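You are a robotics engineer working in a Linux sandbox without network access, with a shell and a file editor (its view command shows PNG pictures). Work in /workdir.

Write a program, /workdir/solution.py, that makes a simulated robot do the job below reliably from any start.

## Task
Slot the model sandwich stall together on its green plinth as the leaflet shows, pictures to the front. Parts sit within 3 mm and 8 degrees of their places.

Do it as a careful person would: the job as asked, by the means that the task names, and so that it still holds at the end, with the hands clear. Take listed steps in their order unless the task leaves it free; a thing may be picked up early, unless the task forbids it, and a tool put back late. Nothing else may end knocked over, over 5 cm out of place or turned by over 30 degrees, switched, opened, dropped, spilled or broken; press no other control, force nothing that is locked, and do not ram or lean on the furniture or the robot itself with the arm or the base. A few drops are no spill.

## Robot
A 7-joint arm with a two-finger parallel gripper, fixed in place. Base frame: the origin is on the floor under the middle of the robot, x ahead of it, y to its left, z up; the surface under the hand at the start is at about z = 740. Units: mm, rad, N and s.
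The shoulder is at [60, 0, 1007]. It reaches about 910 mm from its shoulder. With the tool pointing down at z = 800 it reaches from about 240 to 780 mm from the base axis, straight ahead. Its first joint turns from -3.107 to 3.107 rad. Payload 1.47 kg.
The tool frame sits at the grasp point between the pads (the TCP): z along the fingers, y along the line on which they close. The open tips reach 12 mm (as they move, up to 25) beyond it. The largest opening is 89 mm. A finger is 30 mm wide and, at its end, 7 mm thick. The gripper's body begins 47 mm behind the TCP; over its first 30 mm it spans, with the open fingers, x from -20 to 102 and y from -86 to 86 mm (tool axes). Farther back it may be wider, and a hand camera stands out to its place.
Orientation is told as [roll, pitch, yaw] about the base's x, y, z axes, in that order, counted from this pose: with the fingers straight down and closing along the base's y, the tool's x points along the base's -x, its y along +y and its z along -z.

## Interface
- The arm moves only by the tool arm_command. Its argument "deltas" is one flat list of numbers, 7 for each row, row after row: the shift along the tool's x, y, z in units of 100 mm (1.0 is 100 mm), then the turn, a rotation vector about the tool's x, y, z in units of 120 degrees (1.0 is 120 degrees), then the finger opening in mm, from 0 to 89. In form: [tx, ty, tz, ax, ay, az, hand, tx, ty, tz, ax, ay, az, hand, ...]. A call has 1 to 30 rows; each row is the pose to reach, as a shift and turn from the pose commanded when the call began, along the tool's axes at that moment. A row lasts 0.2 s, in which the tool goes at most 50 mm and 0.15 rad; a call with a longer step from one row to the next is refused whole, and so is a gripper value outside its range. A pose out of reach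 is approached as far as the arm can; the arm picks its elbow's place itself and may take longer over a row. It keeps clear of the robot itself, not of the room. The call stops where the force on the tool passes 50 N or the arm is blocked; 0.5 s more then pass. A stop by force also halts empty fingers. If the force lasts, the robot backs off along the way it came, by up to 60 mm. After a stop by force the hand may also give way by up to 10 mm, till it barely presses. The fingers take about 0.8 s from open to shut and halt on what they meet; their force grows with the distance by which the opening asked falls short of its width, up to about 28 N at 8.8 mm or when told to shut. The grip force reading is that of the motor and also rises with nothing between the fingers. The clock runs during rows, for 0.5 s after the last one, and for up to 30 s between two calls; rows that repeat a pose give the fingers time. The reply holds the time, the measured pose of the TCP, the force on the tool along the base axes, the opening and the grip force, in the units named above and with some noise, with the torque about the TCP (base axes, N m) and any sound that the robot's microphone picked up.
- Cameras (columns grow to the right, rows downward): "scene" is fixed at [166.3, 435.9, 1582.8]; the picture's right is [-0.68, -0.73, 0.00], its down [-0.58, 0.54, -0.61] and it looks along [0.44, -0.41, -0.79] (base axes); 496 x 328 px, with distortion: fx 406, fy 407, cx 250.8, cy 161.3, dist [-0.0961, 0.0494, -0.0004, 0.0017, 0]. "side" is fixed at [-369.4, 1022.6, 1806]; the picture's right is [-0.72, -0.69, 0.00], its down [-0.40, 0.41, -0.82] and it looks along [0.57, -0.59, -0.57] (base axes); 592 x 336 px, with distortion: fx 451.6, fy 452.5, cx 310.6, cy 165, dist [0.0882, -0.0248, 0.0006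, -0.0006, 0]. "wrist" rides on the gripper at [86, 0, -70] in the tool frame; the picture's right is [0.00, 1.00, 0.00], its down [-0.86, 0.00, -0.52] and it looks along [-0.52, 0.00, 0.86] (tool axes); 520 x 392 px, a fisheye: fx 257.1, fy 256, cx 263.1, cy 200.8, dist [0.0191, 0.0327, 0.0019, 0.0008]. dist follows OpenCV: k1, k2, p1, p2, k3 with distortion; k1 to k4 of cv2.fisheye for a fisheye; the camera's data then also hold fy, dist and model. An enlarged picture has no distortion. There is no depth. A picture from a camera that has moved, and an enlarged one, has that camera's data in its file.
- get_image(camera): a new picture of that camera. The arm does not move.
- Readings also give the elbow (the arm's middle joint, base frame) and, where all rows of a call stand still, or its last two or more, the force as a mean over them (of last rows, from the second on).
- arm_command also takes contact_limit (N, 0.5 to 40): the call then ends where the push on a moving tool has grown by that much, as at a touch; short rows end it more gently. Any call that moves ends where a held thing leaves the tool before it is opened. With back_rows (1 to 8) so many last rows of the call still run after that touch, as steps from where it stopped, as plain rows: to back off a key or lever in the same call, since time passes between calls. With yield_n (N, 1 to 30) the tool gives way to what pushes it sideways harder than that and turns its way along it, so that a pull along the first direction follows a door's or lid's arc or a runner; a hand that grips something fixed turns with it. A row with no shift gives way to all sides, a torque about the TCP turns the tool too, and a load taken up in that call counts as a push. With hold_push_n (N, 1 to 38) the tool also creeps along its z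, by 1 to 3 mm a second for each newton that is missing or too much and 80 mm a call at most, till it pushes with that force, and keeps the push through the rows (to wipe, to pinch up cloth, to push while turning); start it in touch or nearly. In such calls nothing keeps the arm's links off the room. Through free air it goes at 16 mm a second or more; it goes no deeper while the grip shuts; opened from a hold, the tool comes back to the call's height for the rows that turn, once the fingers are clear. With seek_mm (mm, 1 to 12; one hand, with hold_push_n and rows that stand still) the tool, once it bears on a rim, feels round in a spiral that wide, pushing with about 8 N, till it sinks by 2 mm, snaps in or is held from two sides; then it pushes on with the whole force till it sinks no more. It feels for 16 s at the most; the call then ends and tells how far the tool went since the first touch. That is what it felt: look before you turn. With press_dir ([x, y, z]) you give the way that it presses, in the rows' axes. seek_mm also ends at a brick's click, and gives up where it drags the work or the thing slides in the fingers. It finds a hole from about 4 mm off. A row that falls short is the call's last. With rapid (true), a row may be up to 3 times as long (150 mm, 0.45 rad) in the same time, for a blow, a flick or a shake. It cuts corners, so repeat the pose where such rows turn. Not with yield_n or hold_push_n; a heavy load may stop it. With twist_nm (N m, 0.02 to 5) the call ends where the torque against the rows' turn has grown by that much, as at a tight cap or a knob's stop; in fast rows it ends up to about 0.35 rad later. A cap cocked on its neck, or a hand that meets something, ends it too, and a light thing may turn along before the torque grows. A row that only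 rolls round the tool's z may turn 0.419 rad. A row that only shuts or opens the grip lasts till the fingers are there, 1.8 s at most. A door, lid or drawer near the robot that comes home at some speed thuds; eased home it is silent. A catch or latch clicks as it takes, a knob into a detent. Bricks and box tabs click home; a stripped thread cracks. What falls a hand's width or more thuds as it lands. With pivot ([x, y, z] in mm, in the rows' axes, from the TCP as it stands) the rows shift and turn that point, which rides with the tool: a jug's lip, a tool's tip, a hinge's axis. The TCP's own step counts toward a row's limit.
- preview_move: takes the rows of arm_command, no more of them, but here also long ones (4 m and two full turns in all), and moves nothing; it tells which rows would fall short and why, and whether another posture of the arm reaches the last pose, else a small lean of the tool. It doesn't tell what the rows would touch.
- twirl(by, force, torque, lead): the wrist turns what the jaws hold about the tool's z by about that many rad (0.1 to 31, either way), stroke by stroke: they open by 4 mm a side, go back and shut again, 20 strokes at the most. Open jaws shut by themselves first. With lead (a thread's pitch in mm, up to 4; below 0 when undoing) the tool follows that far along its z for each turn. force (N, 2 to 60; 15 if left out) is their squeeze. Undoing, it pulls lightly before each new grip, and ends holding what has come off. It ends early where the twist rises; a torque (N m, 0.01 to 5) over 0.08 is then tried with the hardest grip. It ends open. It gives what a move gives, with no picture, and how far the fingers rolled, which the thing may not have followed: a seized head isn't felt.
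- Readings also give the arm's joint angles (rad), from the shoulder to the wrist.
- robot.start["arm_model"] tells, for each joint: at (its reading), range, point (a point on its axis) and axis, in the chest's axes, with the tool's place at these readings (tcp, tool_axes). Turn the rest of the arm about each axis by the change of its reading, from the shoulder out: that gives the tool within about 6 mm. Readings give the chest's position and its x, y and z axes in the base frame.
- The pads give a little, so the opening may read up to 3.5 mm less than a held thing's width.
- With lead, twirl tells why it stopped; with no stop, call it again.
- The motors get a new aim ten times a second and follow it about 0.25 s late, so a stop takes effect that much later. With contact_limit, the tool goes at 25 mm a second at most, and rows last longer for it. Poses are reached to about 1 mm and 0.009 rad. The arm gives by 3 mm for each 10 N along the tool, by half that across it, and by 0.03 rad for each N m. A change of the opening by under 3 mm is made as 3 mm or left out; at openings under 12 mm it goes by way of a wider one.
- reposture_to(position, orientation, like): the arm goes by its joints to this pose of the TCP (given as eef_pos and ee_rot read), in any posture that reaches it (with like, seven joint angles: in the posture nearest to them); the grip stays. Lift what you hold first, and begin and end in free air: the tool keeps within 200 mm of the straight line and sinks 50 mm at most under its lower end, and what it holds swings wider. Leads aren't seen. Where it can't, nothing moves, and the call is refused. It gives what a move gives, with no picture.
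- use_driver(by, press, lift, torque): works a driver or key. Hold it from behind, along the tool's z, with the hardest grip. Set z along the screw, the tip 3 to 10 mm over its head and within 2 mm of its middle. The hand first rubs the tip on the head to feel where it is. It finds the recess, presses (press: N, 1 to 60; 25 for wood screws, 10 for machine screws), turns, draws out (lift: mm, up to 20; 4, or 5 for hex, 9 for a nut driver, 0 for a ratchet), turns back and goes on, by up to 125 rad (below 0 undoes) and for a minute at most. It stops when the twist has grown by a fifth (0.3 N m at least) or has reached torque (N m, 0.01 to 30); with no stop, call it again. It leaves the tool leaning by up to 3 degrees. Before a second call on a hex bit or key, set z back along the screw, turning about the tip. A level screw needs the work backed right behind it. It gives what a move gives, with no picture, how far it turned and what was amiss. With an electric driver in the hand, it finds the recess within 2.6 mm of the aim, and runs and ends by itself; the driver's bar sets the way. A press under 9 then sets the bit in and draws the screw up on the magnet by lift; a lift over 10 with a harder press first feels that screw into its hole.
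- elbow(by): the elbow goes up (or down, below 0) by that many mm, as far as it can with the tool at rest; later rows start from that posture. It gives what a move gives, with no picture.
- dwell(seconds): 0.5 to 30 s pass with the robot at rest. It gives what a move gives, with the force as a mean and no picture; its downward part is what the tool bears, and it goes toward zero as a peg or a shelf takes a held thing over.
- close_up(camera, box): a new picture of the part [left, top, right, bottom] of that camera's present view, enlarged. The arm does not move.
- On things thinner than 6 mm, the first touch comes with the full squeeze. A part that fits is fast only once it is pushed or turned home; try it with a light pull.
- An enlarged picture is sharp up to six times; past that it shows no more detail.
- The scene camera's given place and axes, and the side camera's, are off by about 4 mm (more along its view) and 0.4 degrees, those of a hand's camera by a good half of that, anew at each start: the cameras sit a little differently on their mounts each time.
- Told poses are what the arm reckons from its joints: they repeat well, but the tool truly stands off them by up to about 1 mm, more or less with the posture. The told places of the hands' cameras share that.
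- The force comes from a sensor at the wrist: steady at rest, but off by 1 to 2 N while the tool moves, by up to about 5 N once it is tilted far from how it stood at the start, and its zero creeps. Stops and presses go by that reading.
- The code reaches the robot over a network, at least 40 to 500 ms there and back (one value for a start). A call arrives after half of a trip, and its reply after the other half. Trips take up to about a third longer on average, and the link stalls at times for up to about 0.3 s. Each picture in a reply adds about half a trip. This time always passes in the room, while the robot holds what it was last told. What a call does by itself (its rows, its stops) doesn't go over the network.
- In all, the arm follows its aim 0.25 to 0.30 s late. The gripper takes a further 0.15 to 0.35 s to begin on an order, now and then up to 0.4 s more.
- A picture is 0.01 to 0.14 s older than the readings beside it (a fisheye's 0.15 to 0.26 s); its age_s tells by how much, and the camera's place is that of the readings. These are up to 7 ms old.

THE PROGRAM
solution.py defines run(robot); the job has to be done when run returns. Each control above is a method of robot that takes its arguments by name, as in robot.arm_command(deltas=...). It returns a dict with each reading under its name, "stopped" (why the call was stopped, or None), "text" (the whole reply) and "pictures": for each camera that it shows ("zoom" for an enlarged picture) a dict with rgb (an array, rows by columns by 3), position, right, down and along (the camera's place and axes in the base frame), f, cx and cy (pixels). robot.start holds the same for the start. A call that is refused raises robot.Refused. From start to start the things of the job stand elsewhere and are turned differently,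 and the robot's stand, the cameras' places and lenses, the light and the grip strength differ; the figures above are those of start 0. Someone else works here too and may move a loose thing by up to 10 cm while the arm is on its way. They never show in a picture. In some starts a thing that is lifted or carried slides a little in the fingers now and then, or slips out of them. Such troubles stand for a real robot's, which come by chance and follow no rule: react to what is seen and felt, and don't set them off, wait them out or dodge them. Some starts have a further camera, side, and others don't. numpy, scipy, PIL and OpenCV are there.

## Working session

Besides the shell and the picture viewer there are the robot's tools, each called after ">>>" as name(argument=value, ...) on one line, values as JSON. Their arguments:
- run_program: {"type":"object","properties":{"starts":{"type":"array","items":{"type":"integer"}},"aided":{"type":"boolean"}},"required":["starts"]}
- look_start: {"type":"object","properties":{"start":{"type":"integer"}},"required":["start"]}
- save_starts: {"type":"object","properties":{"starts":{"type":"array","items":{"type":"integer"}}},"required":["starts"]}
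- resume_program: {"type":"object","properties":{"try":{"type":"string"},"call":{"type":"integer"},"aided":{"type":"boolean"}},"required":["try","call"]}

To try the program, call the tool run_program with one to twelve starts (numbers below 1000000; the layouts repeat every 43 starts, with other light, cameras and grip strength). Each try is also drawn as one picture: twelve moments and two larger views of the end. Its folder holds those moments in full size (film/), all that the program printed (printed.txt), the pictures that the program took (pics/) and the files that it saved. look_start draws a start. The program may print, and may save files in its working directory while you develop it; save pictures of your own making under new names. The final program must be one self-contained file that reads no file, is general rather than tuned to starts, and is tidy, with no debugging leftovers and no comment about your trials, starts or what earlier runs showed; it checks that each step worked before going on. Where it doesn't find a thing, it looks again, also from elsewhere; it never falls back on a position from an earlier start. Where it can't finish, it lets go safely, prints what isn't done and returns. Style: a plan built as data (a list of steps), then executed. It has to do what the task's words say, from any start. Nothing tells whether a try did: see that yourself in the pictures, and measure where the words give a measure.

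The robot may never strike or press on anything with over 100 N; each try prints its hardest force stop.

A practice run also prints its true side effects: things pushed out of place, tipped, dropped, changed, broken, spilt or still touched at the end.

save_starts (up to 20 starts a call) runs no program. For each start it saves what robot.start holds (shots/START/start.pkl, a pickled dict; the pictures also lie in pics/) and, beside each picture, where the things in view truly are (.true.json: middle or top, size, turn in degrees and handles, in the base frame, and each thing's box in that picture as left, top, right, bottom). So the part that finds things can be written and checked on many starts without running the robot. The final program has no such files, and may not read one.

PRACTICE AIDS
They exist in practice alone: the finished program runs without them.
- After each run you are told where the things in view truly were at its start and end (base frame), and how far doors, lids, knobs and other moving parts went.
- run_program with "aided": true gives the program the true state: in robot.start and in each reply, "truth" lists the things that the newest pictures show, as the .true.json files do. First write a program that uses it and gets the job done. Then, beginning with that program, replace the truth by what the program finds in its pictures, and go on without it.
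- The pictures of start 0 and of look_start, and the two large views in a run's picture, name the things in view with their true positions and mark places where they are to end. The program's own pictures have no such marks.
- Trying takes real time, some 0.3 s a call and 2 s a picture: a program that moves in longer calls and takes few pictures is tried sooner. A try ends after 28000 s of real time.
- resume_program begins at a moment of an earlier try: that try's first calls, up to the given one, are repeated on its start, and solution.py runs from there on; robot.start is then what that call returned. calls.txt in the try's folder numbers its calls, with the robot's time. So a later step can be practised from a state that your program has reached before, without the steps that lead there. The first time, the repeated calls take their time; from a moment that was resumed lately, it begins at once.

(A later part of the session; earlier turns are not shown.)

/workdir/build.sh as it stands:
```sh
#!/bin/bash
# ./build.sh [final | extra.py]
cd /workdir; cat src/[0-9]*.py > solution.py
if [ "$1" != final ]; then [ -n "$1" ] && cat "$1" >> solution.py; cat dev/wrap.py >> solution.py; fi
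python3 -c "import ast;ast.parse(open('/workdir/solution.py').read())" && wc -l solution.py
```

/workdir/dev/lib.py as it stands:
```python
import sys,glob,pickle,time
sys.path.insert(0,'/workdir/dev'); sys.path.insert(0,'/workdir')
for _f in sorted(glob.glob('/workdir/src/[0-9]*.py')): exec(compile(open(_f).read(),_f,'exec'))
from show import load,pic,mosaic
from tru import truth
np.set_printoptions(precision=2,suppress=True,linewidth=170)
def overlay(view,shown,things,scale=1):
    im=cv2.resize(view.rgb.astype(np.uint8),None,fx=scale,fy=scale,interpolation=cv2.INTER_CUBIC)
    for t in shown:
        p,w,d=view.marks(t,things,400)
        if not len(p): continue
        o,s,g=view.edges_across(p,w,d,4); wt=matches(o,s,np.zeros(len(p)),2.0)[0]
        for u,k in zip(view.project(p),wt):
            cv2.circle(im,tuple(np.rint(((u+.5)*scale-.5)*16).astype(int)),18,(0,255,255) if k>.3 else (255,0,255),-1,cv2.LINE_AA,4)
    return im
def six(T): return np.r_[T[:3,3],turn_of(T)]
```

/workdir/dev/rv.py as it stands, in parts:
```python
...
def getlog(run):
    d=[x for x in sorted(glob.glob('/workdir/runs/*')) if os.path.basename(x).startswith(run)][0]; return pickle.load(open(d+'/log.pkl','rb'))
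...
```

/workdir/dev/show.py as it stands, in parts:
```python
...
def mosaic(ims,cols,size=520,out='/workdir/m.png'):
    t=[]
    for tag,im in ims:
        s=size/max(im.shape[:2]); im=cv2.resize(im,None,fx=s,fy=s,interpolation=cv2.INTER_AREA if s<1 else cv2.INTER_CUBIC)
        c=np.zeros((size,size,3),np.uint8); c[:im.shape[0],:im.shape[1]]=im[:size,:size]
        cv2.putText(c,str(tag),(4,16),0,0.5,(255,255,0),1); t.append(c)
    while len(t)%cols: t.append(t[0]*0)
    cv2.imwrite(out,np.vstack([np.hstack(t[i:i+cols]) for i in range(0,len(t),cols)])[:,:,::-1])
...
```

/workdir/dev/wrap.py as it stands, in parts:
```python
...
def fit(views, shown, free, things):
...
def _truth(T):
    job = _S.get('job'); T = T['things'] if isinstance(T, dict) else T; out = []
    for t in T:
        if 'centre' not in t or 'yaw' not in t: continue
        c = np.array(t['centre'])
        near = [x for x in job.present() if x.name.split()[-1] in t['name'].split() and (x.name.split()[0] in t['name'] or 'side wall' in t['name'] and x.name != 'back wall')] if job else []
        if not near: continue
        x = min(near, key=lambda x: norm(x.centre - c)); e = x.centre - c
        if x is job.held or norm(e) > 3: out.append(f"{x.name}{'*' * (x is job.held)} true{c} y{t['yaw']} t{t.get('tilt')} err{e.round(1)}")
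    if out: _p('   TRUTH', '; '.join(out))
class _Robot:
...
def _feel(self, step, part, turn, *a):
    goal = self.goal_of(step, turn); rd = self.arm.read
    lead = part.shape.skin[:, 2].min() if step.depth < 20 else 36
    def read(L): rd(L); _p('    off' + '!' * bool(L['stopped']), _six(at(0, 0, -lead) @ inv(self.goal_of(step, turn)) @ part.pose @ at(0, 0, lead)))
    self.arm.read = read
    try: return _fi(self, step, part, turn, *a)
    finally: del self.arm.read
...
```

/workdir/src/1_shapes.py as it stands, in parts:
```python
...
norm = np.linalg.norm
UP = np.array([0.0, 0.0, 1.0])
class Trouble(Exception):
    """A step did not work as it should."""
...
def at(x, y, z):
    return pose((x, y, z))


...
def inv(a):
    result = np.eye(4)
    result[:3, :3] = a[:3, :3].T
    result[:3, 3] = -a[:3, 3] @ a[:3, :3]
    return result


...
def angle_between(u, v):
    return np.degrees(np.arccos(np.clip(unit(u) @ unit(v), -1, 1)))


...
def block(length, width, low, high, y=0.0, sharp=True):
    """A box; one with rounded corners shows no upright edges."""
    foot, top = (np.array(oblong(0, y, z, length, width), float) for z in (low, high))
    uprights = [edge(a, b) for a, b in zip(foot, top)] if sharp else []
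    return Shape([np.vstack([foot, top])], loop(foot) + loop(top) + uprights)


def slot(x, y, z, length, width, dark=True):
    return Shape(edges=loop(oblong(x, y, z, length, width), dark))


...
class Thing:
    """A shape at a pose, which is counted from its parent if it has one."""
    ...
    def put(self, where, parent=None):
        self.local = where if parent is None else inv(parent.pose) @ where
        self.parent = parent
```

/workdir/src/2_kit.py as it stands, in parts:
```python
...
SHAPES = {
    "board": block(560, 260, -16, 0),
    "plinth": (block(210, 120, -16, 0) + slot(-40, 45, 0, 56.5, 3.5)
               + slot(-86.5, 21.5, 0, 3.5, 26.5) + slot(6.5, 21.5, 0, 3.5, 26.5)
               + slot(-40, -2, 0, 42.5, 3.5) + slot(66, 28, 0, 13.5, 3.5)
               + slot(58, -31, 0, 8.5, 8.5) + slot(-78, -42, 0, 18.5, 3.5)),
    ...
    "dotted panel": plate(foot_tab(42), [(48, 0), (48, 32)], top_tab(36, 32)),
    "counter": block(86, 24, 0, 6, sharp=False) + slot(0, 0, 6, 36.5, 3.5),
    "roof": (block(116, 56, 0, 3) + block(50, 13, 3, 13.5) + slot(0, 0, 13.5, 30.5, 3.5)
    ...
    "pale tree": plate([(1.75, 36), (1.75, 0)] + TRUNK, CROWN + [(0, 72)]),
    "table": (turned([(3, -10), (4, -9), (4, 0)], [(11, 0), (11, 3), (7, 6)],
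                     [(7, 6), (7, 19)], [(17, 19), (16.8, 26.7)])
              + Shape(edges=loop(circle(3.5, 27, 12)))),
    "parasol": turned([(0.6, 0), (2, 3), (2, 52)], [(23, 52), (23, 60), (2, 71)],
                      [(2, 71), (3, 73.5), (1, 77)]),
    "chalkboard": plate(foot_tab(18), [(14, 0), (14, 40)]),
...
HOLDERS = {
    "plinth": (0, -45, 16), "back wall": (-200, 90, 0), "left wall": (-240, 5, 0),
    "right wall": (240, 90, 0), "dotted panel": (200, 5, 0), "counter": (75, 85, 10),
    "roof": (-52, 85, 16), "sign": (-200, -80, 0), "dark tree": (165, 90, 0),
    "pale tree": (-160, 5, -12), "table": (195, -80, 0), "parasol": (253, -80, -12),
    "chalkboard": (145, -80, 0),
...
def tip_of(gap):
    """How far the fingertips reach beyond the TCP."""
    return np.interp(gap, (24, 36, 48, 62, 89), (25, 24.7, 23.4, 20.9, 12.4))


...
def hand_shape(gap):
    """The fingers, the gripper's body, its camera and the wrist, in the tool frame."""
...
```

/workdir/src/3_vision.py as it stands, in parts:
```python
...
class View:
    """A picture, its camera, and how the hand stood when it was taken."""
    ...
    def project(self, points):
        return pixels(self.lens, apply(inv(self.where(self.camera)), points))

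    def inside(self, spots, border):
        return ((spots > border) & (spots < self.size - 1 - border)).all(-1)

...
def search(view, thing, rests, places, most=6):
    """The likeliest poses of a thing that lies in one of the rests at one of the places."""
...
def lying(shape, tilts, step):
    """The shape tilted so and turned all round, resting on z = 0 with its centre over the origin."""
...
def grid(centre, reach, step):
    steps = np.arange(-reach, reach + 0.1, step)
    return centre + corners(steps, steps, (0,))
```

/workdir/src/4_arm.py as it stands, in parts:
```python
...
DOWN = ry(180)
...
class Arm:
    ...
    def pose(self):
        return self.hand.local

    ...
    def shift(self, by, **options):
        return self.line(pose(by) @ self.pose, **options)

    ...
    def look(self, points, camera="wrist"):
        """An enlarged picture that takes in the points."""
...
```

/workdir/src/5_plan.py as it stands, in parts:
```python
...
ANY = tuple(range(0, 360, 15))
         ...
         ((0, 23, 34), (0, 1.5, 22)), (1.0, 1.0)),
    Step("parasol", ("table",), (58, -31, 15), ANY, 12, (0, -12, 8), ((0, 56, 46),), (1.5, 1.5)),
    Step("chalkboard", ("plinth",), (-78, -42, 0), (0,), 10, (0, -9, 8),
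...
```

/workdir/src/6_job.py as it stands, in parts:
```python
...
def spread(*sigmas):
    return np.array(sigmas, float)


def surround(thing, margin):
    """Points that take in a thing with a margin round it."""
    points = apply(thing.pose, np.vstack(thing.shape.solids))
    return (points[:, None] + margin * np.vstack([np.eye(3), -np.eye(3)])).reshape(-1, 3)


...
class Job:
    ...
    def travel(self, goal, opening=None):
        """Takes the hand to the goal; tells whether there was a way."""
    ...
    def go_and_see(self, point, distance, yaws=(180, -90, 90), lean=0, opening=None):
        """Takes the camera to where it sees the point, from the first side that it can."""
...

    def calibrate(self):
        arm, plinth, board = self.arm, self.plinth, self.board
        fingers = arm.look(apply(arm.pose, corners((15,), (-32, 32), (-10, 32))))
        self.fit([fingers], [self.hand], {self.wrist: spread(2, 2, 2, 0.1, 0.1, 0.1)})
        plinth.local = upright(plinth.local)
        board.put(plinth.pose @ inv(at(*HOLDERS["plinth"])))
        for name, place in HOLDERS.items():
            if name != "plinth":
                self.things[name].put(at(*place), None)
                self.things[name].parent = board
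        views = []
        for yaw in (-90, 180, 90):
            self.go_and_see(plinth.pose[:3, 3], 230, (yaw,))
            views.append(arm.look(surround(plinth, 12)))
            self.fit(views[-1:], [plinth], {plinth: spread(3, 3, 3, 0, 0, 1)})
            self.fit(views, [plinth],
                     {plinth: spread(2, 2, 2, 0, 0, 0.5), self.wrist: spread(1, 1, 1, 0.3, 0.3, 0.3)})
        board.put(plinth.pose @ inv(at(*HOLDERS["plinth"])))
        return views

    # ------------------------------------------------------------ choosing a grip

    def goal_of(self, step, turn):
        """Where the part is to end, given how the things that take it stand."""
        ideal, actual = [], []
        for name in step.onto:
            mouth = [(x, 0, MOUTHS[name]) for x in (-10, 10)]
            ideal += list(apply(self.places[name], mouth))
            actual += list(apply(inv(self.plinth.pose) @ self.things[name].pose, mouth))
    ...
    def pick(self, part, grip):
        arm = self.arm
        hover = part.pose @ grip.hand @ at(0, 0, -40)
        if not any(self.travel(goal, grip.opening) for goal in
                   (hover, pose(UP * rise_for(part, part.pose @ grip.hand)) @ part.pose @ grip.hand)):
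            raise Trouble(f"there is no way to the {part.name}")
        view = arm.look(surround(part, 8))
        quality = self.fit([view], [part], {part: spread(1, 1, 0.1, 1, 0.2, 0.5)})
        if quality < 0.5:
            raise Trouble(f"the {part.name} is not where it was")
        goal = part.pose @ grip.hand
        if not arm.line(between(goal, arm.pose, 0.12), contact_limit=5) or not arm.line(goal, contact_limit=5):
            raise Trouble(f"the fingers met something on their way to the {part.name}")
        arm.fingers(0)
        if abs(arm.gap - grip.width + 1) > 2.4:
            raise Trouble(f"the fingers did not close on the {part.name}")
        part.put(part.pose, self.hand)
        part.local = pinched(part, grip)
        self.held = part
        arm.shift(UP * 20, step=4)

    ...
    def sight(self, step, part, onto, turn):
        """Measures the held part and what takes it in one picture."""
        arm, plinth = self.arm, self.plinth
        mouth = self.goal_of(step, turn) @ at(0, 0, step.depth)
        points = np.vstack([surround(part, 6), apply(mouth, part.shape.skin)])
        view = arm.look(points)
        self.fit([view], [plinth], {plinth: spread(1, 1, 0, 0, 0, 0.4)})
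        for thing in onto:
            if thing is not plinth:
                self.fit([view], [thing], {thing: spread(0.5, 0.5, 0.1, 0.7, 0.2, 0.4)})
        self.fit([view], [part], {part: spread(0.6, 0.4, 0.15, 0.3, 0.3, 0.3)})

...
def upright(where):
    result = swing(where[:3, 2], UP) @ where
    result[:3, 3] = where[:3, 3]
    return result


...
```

>>> run_program(starts=[8,24,26,30], aided=true)

```text
start 8: the program ran to its end; ended at 64 s after 30 calls; force stops 0; side effects: none; picture: runs/014_start8/film.png
truly, at the start (base frame, mm): stall back wall middle [685.0, 315.0, 788.0], turned -90.0 degrees; stall side wall middle [600.0, 355.0, 791.0], turned -90.0 degrees; stall side wall middle [685.0, -125.0, 791.0], turned -90.0 degrees; dotted stall panel middle [600.0, -85.0, 770.0], turned -90.0 degrees; model chalkboard middle [515.0, -30.0, 771.0], turned -90.0 degrees; dark tree half middle [685.0, -50.0, 787.0], turned -90.0 degrees; stall counter middle [680.0, 40.0, 769.0], turned -90.0 degrees; striped stall roof middle [679.0, 167.0, 774.0], turned -90.0 degrees; stall sign middle [515.0, 315.0, 767.0], turned -90.0 degrees; pale tree half middle [600.0, 275.0, 780.0], turned -90.0 degrees; model table middle [528.0, -233.0, 758.0], turned -20.0 degrees; model parasol middle [469.0, -255.0, 772.0], turned -97.0 degrees
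truly, at the end (base frame, mm): stall back wall middle [685.0, 315.0, 788.0], turned -90.0 degrees; stall side wall middle [600.0, 355.0, 791.0], turned -90.0 degrees; stall side wall middle [685.0, -125.0, 791.0], turned -90.0 degrees; dotted stall panel middle [600.0, -85.0, 770.0], turned -90.0 degrees; model chalkboard middle [515.0, -30.0, 771.0], turned -90.0 degrees; dark tree half middle [685.0, -50.0, 787.0], turned -90.0 degrees; stall counter middle [680.0, 40.0, 769.0], turned -90.0 degrees; striped stall roof middle [679.0, 167.0, 774.0], turned -90.0 degrees; stall sign middle [515.0, 315.0, 767.0], turned -90.0 degrees; pale tree half middle [600.0, 275.0, 780.0], turned -90.0 degrees; model table middle [528.0, -233.0, 758.0], turned -20.0 degrees; model parasol middle [469.0, -255.0, 772.0], turned -97.0 degrees; blue napkin middle [594.0, -357.0, 764.0], its own corners [[649.0, -301.0, 779.0], [585.0, -311.0, 753.0], [542.0, -460.0, 773.0], [672.0, -385.0, 754.0]], 25% lying open; stall plinth middle [550.0, 115.0, 764.0], turned -90.0 degrees; stall parts board middle [595.0, 115.0, 756.0], turned -90.0 degrees
calls 30 time 62.7 pics 18 cpu 9

start 24: the program ran to its end; ended at 77 s after 32 calls; force stops 0; side effects: none; picture: runs/014_start24/film.png
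truly, at the start (base frame, mm): stall back wall middle [685.0, 415.0, 788.0], turned -90.0 degrees; stall side wall middle [600.0, 455.0, 791.0], turned -90.0 degrees; stall side wall middle [685.0, -25.0, 791.0], turned -90.0 degrees; dotted stall panel middle [600.0, 15.0, 770.0], turned -90.0 degrees; model chalkboard middle [515.0, 70.0, 771.0], turned -90.0 degrees; dark tree half middle [685.0, 50.0, 787.0], turned -90.0 degrees; stall counter middle [680.0, 140.0, 769.0], turned -90.0 degrees; striped stall roof middle [679.0, 267.0, 774.0], turned -90.0 degrees; stall sign middle [515.0, 415.0, 767.0], turned -90.0 degrees; pale tree half middle [600.0, 375.0, 780.0], turned -90.0 degrees; model table middle [424.0, -143.0, 758.0], turned -37.0 degrees; model parasol middle [720.0, -46.0, 765.0], turned 111.0 degrees; blue napkin middle [594.0, -258.0, 764.0], its own corners [[649.0, -201.0, 779.0], [585.0, -211.0, 753.0], [542.0, -360.0, 773.0], [672.0, -285.0, 754.0]], 25% lying open
truly, at the end (base frame, mm): stall back wall middle [685.0, 415.0, 788.0], turned -90.0 degrees; stall side wall middle [600.0, 455.0, 791.0], turned -90.0 degrees; stall side wall middle [685.0, -25.0, 791.0], turned -90.0 degrees; dotted stall panel middle [600.0, 15.0, 770.0], turned -90.0 degrees; model chalkboard middle [515.0, 70.0, 771.0], turned -90.0 degrees; dark tree half middle [685.0, 50.0, 787.0], turned -90.0 degrees; stall counter middle [680.0, 140.0, 769.0], turned -90.0 degrees; striped stall roof middle [679.0, 267.0, 774.0], turned -90.0 degrees; stall sign middle [515.0, 415.0, 767.0], turned -90.0 degrees; pale tree half middle [600.0, 375.0, 780.0], turned -90.0 degrees; model table middle [424.0, -143.0, 758.0], turned -37.0 degrees; model parasol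 middle [720.0, -46.0, 765.0], turned 111.0 degrees; blue napkin middle [594.0, -258.0, 764.0], its own corners [[649.0, -201.0, 779.0], [585.0, -211.0, 753.0], [542.0, -360.0, 773.0], [672.0, -285.0, 754.0]], 25% lying open; stall parts board middle [595.0, 215.0, 756.0], turned -90.0 degrees; stall plinth middle [550.0, 215.0, 764.0], turned -90.0 degrees; stall leaflet middle [861.0, 277.0, 873.0], turned -92.0 degrees
calls 32 time 76.1 pics 18 cpu 9

start 26: the program ran to its end; ended at 53 s after 30 calls; force stops 0; side effects: none; picture: runs/014_start26/film.png
truly, at the start (base frame, mm): stall back wall middle [685.0, 315.0, 788.0], turned -90.0 degrees; stall side wall middle [600.0, 355.0, 791.0], turned -90.0 degrees; stall side wall middle [685.0, -125.0, 791.0], turned -90.0 degrees; dotted stall panel middle [600.0, -85.0, 770.0], turned -90.0 degrees; model chalkboard middle [515.0, -30.0, 771.0], turned -90.0 degrees; dark tree half middle [685.0, -50.0, 787.0], turned -90.0 degrees; stall counter middle [680.0, 40.0, 769.0], turned -90.0 degrees; striped stall roof middle [679.0, 167.0, 774.0], turned -90.0 degrees; stall sign middle [515.0, 315.0, 767.0], turned -90.0 degrees; pale tree half middle [600.0, 275.0, 780.0], turned -90.0 degrees; model table middle [369.0, 46.0, 753.0], turned -12.0 degrees; model parasol middle [509.0, -173.0, 765.0], turned -54.0 degrees; stall plinth middle [550.0, 115.0, 764.0], turned -90.0 degrees; stall parts board middle [595.0, 115.0, 756.0], turned -90.0 degrees
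truly, at the end (base frame, mm): stall back wall middle [685.0, 315.0, 788.0], turned -90.0 degrees; stall side wall middle [600.0, 355.0, 791.0], turned -90.0 degrees; stall side wall middle [685.0, -125.0, 791.0], turned -90.0 degrees; dotted stall panel middle [600.0, -85.0, 770.0], turned -90.0 degrees; model chalkboard middle [515.0, -30.0, 771.0], turned -90.0 degrees; dark tree half middle [685.0, -50.0, 787.0], turned -90.0 degrees; stall counter middle [680.0, 40.0, 769.0], turned -90.0 degrees; striped stall roof middle [679.0, 167.0, 774.0], turned -90.0 degrees; stall sign middle [515.0, 315.0, 767.0], turned -90.0 degrees; pale tree half middle [600.0, 275.0, 780.0], turned -90.0 degrees; model table middle [369.0, 46.0, 753.0], turned -12.0 degrees; model parasol middle [509.0, -173.0, 765.0], turned -54.0 degrees; blue napkin middle [594.0, -357.0, 764.0], its own corners [[649.0, -301.0, 779.0], [585.0, -311.0, 753.0], [542.0, -460.0, 773.0], [672.0, -385.0, 754.0]], 25% lying open; stall plinth middle [550.0, 115.0, 764.0], turned -90.0 degrees; stall parts board middle [595.0, 115.0, 756.0], turned -90.0 degrees
calls 30 time 53.2 pics 18 cpu 8

start 30: the program ran to its end; ended at 58 s after 30 calls; force stops 0; side effects: none; picture: runs/014_start30/film.png
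truly, at the start (base frame, mm): stall back wall middle [735.0, 365.0, 788.0], turned -90.0 degrees; stall side wall middle [650.0, 405.0, 791.0], turned -90.0 degrees; stall side wall middle [735.0, -75.0, 791.0], turned -90.0 degrees; dotted stall panel middle [650.0, -35.0, 770.0], turned -90.0 degrees; model chalkboard middle [565.0, 20.0, 771.0], turned -90.0 degrees; dark tree half middle [735.0, 0.0, 787.0], turned -90.0 degrees; stall counter middle [730.0, 90.0, 769.0], turned -90.0 degrees; striped stall roof middle [729.0, 217.0, 774.0], turned -90.0 degrees; stall sign middle [565.0, 365.0, 767.0], turned -90.0 degrees; pale tree half middle [650.0, 325.0, 780.0], turned -90.0 degrees; model table middle [443.0, 186.0, 758.0], turned 28.0 degrees; model parasol middle [430.0, -69.0, 772.0], turned -118.0 degrees; stall plinth middle [600.0, 165.0, 764.0], turned -90.0 degrees; stall parts board middle [645.0, 165.0, 756.0], turned -90.0 degrees
truly, at the end (base frame, mm): stall back wall middle [735.0, 365.0, 788.0], turned -90.0 degrees; stall side wall middle [650.0, 405.0, 791.0], turned -90.0 degrees; stall side wall middle [735.0, -75.0, 791.0], turned -90.0 degrees; dotted stall panel middle [650.0, -35.0, 770.0], turned -90.0 degrees; model chalkboard middle [565.0, 20.0, 771.0], turned -90.0 degrees; dark tree half middle [735.0, 0.0, 787.0], turned -90.0 degrees; stall counter middle [730.0, 90.0, 769.0], turned -90.0 degrees; striped stall roof middle [729.0, 217.0, 774.0], turned -90.0 degrees; stall sign middle [565.0, 365.0, 767.0], turned -90.0 degrees; pale tree half middle [650.0, 325.0, 780.0], turned -90.0 degrees; model table middle [443.0, 186.0, 758.0], turned 28.0 degrees; model parasol middle [430.0, -69.0, 772.0], turned -118.0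 degrees; stall plinth middle [600.0, 165.0, 764.0], turned -90.0 degrees; blue napkin middle [644.0, -307.0, 764.0], its own corners [[699.0, -251.0, 779.0], [635.0, -261.0, 753.0], [592.0, -410.0, 773.0], [722.0, -335.0, 754.0]], 25% lying open; stall parts board middle [645.0, 165.0, 756.0], turned -90.0 degrees
calls 30 time 57.6 pics 18 cpu 10
```

```bash
cd /workdir/dev; cat > v8.py <<'E'
from rv import *
ims=[]
for r in ('014_start8','014_start24','014_start26','014_start30'):
    L=getlog(r); V=L['views']
    for i in (0,10,12,13,15,17): ims.append((f'{r[9:]} v{i}',np.ascontiguousarray(V[i]['lens']['rgb'] if i else V[4]['lens']['rgb'])))
mosaic(ims,6,300)
E
python3 v8.py; grep -h "<< cal" ../runs/014*/trace.txt; grep -h "fit#2 " ../runs/014*/trace.txt
```

```text
[14 34] << calibrate (array([-0.61,  0.11,  1.32,  0.24, -0.12, -0.06]), array([549.28, 214.39, 774.01,  -0.  ,  -0.  , -90.07])) cpu 1.6
[13 21] << calibrate (array([ 1.09,  0.94,  0.68,  0.04, -0.1 , -0.06]), array([550.36, 114.97, 770.92,   0.  ,   0.  , -89.97])) cpu 1.7
[13 22] << calibrate (array([ 0.56, -0.12,  0.98,  0.02,  0.18,  0.08]), array([600.89, 165.27, 771.21,   0.  ,   0.  , -90.05])) cpu 1.8
[13 25] << calibrate (array([-0.98, -0.62,  3.4 ,  0.23,  0.14,  0.12]), array([549.95, 114.78, 770.79,  -0.  ,   0.  , -89.98])) cpu 1.8
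[8 19]   fit#2 v[6] q=0.73 wrist:[-0.29  1.17  2.   -0.01 -0.01 -0.01]
[7 7]   fit#2 v[6] q=0.99 wrist:[ 1.24  1.83  1.24 -0.01 -0.   -0.01]
[7 8]   fit#2 v[6] q=0.94 wrist:[ 0.45  1.15  1.76 -0.02  0.02  0.01]
[7 9]   fit#2 v[6] q=0.96 wrist:[-0.96 -0.03  3.79 -0.    0.03  0.06]
```

View /workdir/m.png

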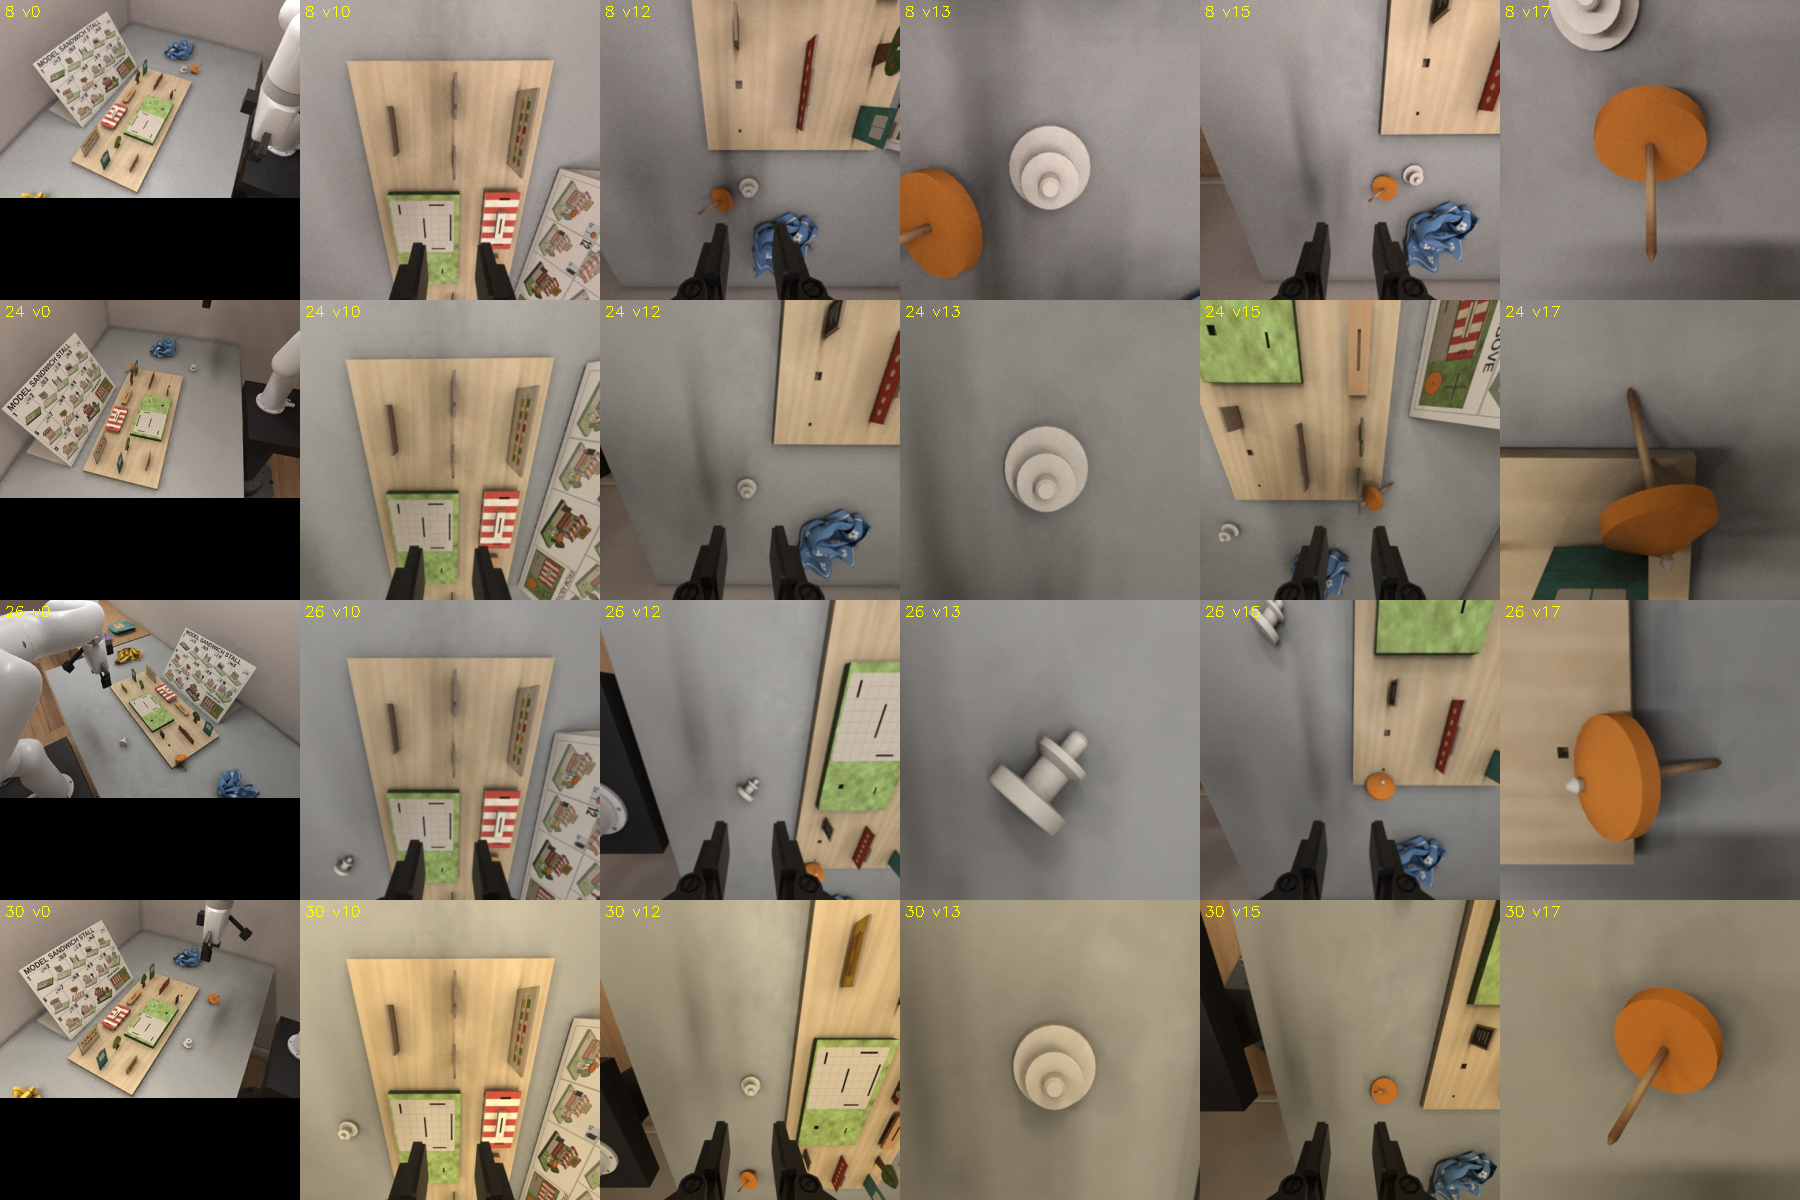

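```bash
cd /workdir/dev; cat > v9.py <<'E'
from rv import *
ims=[]
for r,i in (('014_start8',17),('014_start30',16),('014_start26',13),('014_start26',14),('014_start26',17),('014_start24',16)):
    V=getlog(r)['views']; ims.append((f'{r[9:]} v{i}',np.ascontiguousarray(V[i]['lens']['rgb'])))
mosaic(ims,3,560)
E
python3 v9.py
```

```text
(no output)
```

View /workdir/m.png

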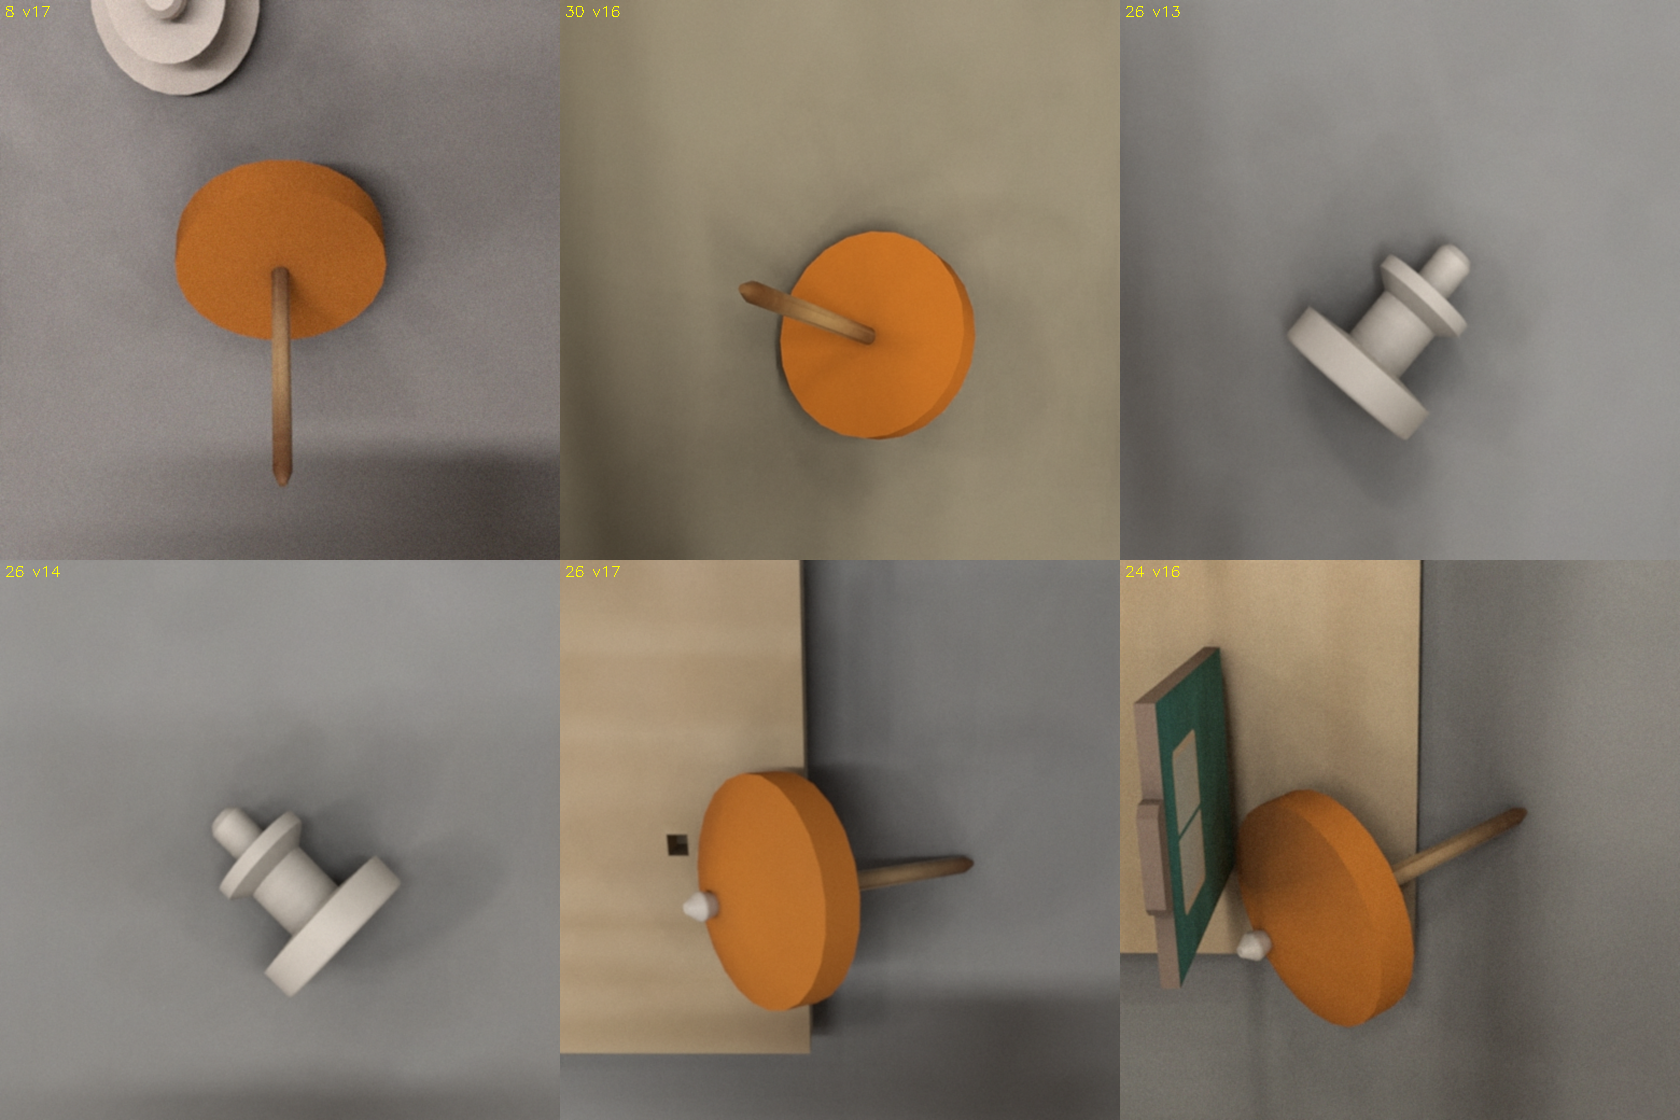

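```bash
cd /workdir; python3 - <<'E'
p='src/2_kit.py'; s=open(p).read()
s=s.replace('block(86, 24, 0, 6, sharp=False) + slot(0, 0, 6, 36.5, 3.5)','block(86, 24, 0, 6, sharp=False) + slot(0, 0, 6, 36.5, 3.5, False)')
s=s.replace('[(3, -10), (4, -9), (4, 0)]','[(2.5, -10), (4, -8.3), (4, 0)]')
s=s.replace('[(0.6, 0), (2, 3), (2, 52)]','[(0.5, 0), (2, 3.5), (2, 52)]')
s=s.replace('[(2, 71), (3, 73.5), (1, 77)]','[(2, 71), (3, 73), (0.7, 77)]')
open(p,'w').write(s)
E
cd dev; cat > v10.py <<'E'
from rv import *
def mkview(L,i,mount=None):
    v=L['views'][i]; hand=Thing('hand',hand_shape(round(v['gap']*2)/2),v['hand']); return View(v['lens'],Thing(v['camera'],None,v['campose']),hand)
def tr(L,name):
    T=L['views'][-1]['truth']; 
    for v in L['views']:
        T=v['truth'] or []; T=T['things'] if isinstance(T,dict) else T
        for t in T:
            if t['name']==name: return t
TILTS={'table':(76,180),'parasol':(51,67,144)}
if __name__=='__main__':
  ims=[]
  for r in ('014_start8','014_start24','014_start26','014_start30'):
    L=getlog(r)
    for name,i0 in (('table',12),('parasol',15)):
        t=tr(L,'model '+name); c=np.array(t['centre']); th=Thing(name,SHAPES[name]); rests=lying(th.shape,TILTS[name],15)
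        for i in (4,0,1,2,3,i0):
            v=mkview(L,i)
            if not v.inside(v.project(c[None]),5)[0]: continue
            t0=time.time(); places=grid(np.array([550,0,740.]),480,4 if i!=4 else 5)
            G=search(v,th,rests,places); t1=time.time(); out=[]
            for g in G:
                th.local=g; q=fit([v],[th],{th:np.array([3,3,3,8,8,0.])},[th,v.hand]); out.append(f"{norm(th.centre-c):.0f}/{angle_between(th.pose[:3,2],UP):.0f}/{q:.2f}")
            print(r[9:],name,t['tilt'],'v',i,f'{t1-t0:.1f}s',*out)
E
python3 v10.py
```

```text
8 table 180 v 4 4.1s 174/76/0.00 335/76/0.00 404/76/0.00 375/76/0.00 278/76/0.00 263/76/0.00
8 table 180 v 1 1.3s 9/180/0.00 18/76/0.00 12/76/0.00 174/76/0.00 152/76/0.00 7/76/0.00
8 table 180 v 12 1.4s 1/168/1.00 250/81/0.00 156/76/0.00 9/70/0.70 138/77/0.00 248/84/0.88
8 parasol 144 v 4 1.4s 25/67/0.00 24/51/0.00 12/144/0.00 19/144/0.00 14/51/0.00 38/51/0.00
8 parasol 144 v 1 0.4s 6/144/0.90 25/68/0.82 29/49/0.82 17/52/0.79 18/142/0.75 18/65/0.68
8 parasol 144 v 15 0.5s 9/51/0.58 2/144/0.87 16/50/0.59 17/137/0.70 20/56/0.76 23/46/0.65
24 table 180 v 4 3.6s 29/76/0.00 9/180/0.00 549/76/0.00 529/76/0.00 598/76/0.00 633/76/0.00
24 table 180 v 1 1.1s 11/180/0.00 18/76/0.00 204/76/0.00 15/76/0.00 254/76/0.00 294/76/0.00
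24 table 180 v 12 1.1s 2/171/1.00 338/76/0.00 314/76/0.00 273/76/0.00 10/64/0.75 247/73/0.65
24 parasol 51 v 4 1.7s 28/51/0.00 57/67/0.00 37/51/0.00 45/144/0.00 34/51/0.00 56/67/0.00
24 parasol 51 v 0 0.6s 17/50/0.76 42/147/0.94 51/66/0.63 40/74/0.60 139/70/0.86 30/60/0.75
24 parasol 51 v 15 0.6s 2/52/0.89 24/49/0.61 36/60/0.66 20/51/0.55 26/137/0.70 169/46/0.58
26 table 76 v 4 3.4s 468/76/0.00 96/76/0.00 4/76/0.00 689/76/0.00 666/76/0.00 475/76/0.00
26 table 76 v 2 1.1s 4/76/0.00 195/76/0.00 265/75/0.39 154/76/0.00 121/76/0.00 95/76/0.00
26 table 76 v 12 2.1s 317/76/0.00 352/76/0.00 2/78/0.90 314/76/0.00 324/76/0.00 445/76/0.00
26 parasol 51 v 4 1.3s 2/51/0.00 15/144/0.00 24/51/0.00 12/144/0.00 38/67/0.00 21/51/0.00
26 parasol 51 v 3 0.8s 3/52/0.94 22/51/0.77 11/147/0.59 14/146/0.68 30/142/0.53 314/48/0.82
26 parasol 51 v 15 0.4s 5/44/1.00 19/147/0.96 15/40/0.85 16/60/0.66 5/42/0.87 18/147/0.59
30 table 180 v 4 3.8s 647/76/0.00 629/76/0.00 665/76/0.00 12/76/0.00 3/180/0.00 577/76/0.00
30 table 180 v 3 1.2s 4/178/0.93 8/72/0.89 114/70/0.72 205/76/0.00 7/83/0.84 9/82/0.72
30 table 180 v 12 1.8s 1/172/1.00 437/76/0.00 73/76/0.28 449/75/0.36 104/76/0.37 57/76/0.38
30 parasol 144 v 4 1.6s 10/51/0.00 23/67/0.00 4/144/0.00 25/67/0.00 13/51/0.00 22/51/0.00
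30 parasol 144 v 1 0.5s 35/75/0.79 37/151/0.28 230/50/0.81 229/140/0.66 228/136/0.56 242/68/0.73
30 parasol 144 v 15 0.7s 16/51/0.70 4/146/1.00 14/48/0.78 16/44/0.59 29/59/0.84 5/153/0.71
```

```bash
cd /workdir; python3 - <<'E'
p='src/6_job.py'; s=open(p).read()
a=s.index("    def calibrate(self):"); b=s.index("    # ------------------------------------------------------------ choosing a grip")
s=s[:a]+'''    def calibrate(self):
        """Feels how high the plinth is, then sees it from three sides to learn how the camera sits."""
        arm, plinth, board = self.arm, self.plinth, self.board
        plinth.local = upright(plinth.local)
        self.lay_out()
        self.travel(plinth.pose @ at(30, 0, tip_of(0) + 15) @ DOWN, 0)
        if arm.shift(-25 * UP, step=2.5, contact_limit=2.5):
            raise Trouble("the fingers did not meet the plinth")
        plinth.local[2, 3] = arm.pose[2, 3] - tip_of(0)
        arm.shift(20 * UP)
        views = []
        for yaw in (-90, 180, 90):
            self.go_and_see(plinth.pose[:3, 3], 230, (yaw,))
            views.append(arm.look(surround(plinth, 12)))
            if len(views) == 1:
                self.fit(views, [plinth], {plinth: spread(3, 3, 0, 0, 0, 1), self.wrist: spread(0, 0, 3, 0, 0, 0)})
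            self.fit(views, [plinth],
                     {plinth: spread(2, 2, 0, 0, 0, 0.5), self.wrist: spread(2, 2, 2, 0.25, 0.25, 0.25)})
        self.lay_out()

    def lay_out(self):
        self.board.put(self.plinth.pose @ inv(at(*HOLDERS["plinth"])))
        for name, place in HOLDERS.items():
            if name != "plinth":
                self.things[name].put(self.board.pose @ at(*place), self.board)

'''+s[b:]
s=s.replace("self.fit([view], [part], {part: spread(0.6, 0.4, 0.15, 0.3, 0.3, 0.3)})","self.fit([view], [part], {part: spread(1, 1, 1, 2, 2, 0) if part.shape.profile else spread(0.6, 0.4, 0.15, 0.3, 0.3, 0.3)})")
s=s.replace("{part: spread(1, 1, 0.1, 1, 0.2, 0.5)}","{part: spread(1.5, 1.5, 0.3, 1.5, 1.5, 0) if part.shape.profile else spread(1, 1, 0.1, 1, 0.2, 0.5)}")
s=s.replace("spread(0.5, 0.5, 0.1, 0.7, 0.2, 0.4)","spread(0.4, 0.4, 0.1, 0.4, 0.2, 0.4)")
open(p,'w').write(s)
p='src/5_plan.py'; s=open(p).read()
s=s.replace("(58, -31, 15), ANY, 12,","(58, -31, 7), ANY, 20,")
open(p,'w').write(s)
p='src/6_job.py'; s=open(p).read()
s=s.replace("if step.depth < 20 else 36","if step.depth < 30 else 36")
open(p,'w').write(s)
p='dev/wrap.py'; s=open(p).read()
s=s.replace("if step.depth < 20 else 36","if step.depth < 30 else 36")
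s=s.replace("if x is job.held or norm(e) > 3:","if x is job.held or norm(e) > 3.5 and x.name != 'board':")
open(p,'w').write(s)
E
./build.sh
```

```text
1295 solution.py
```

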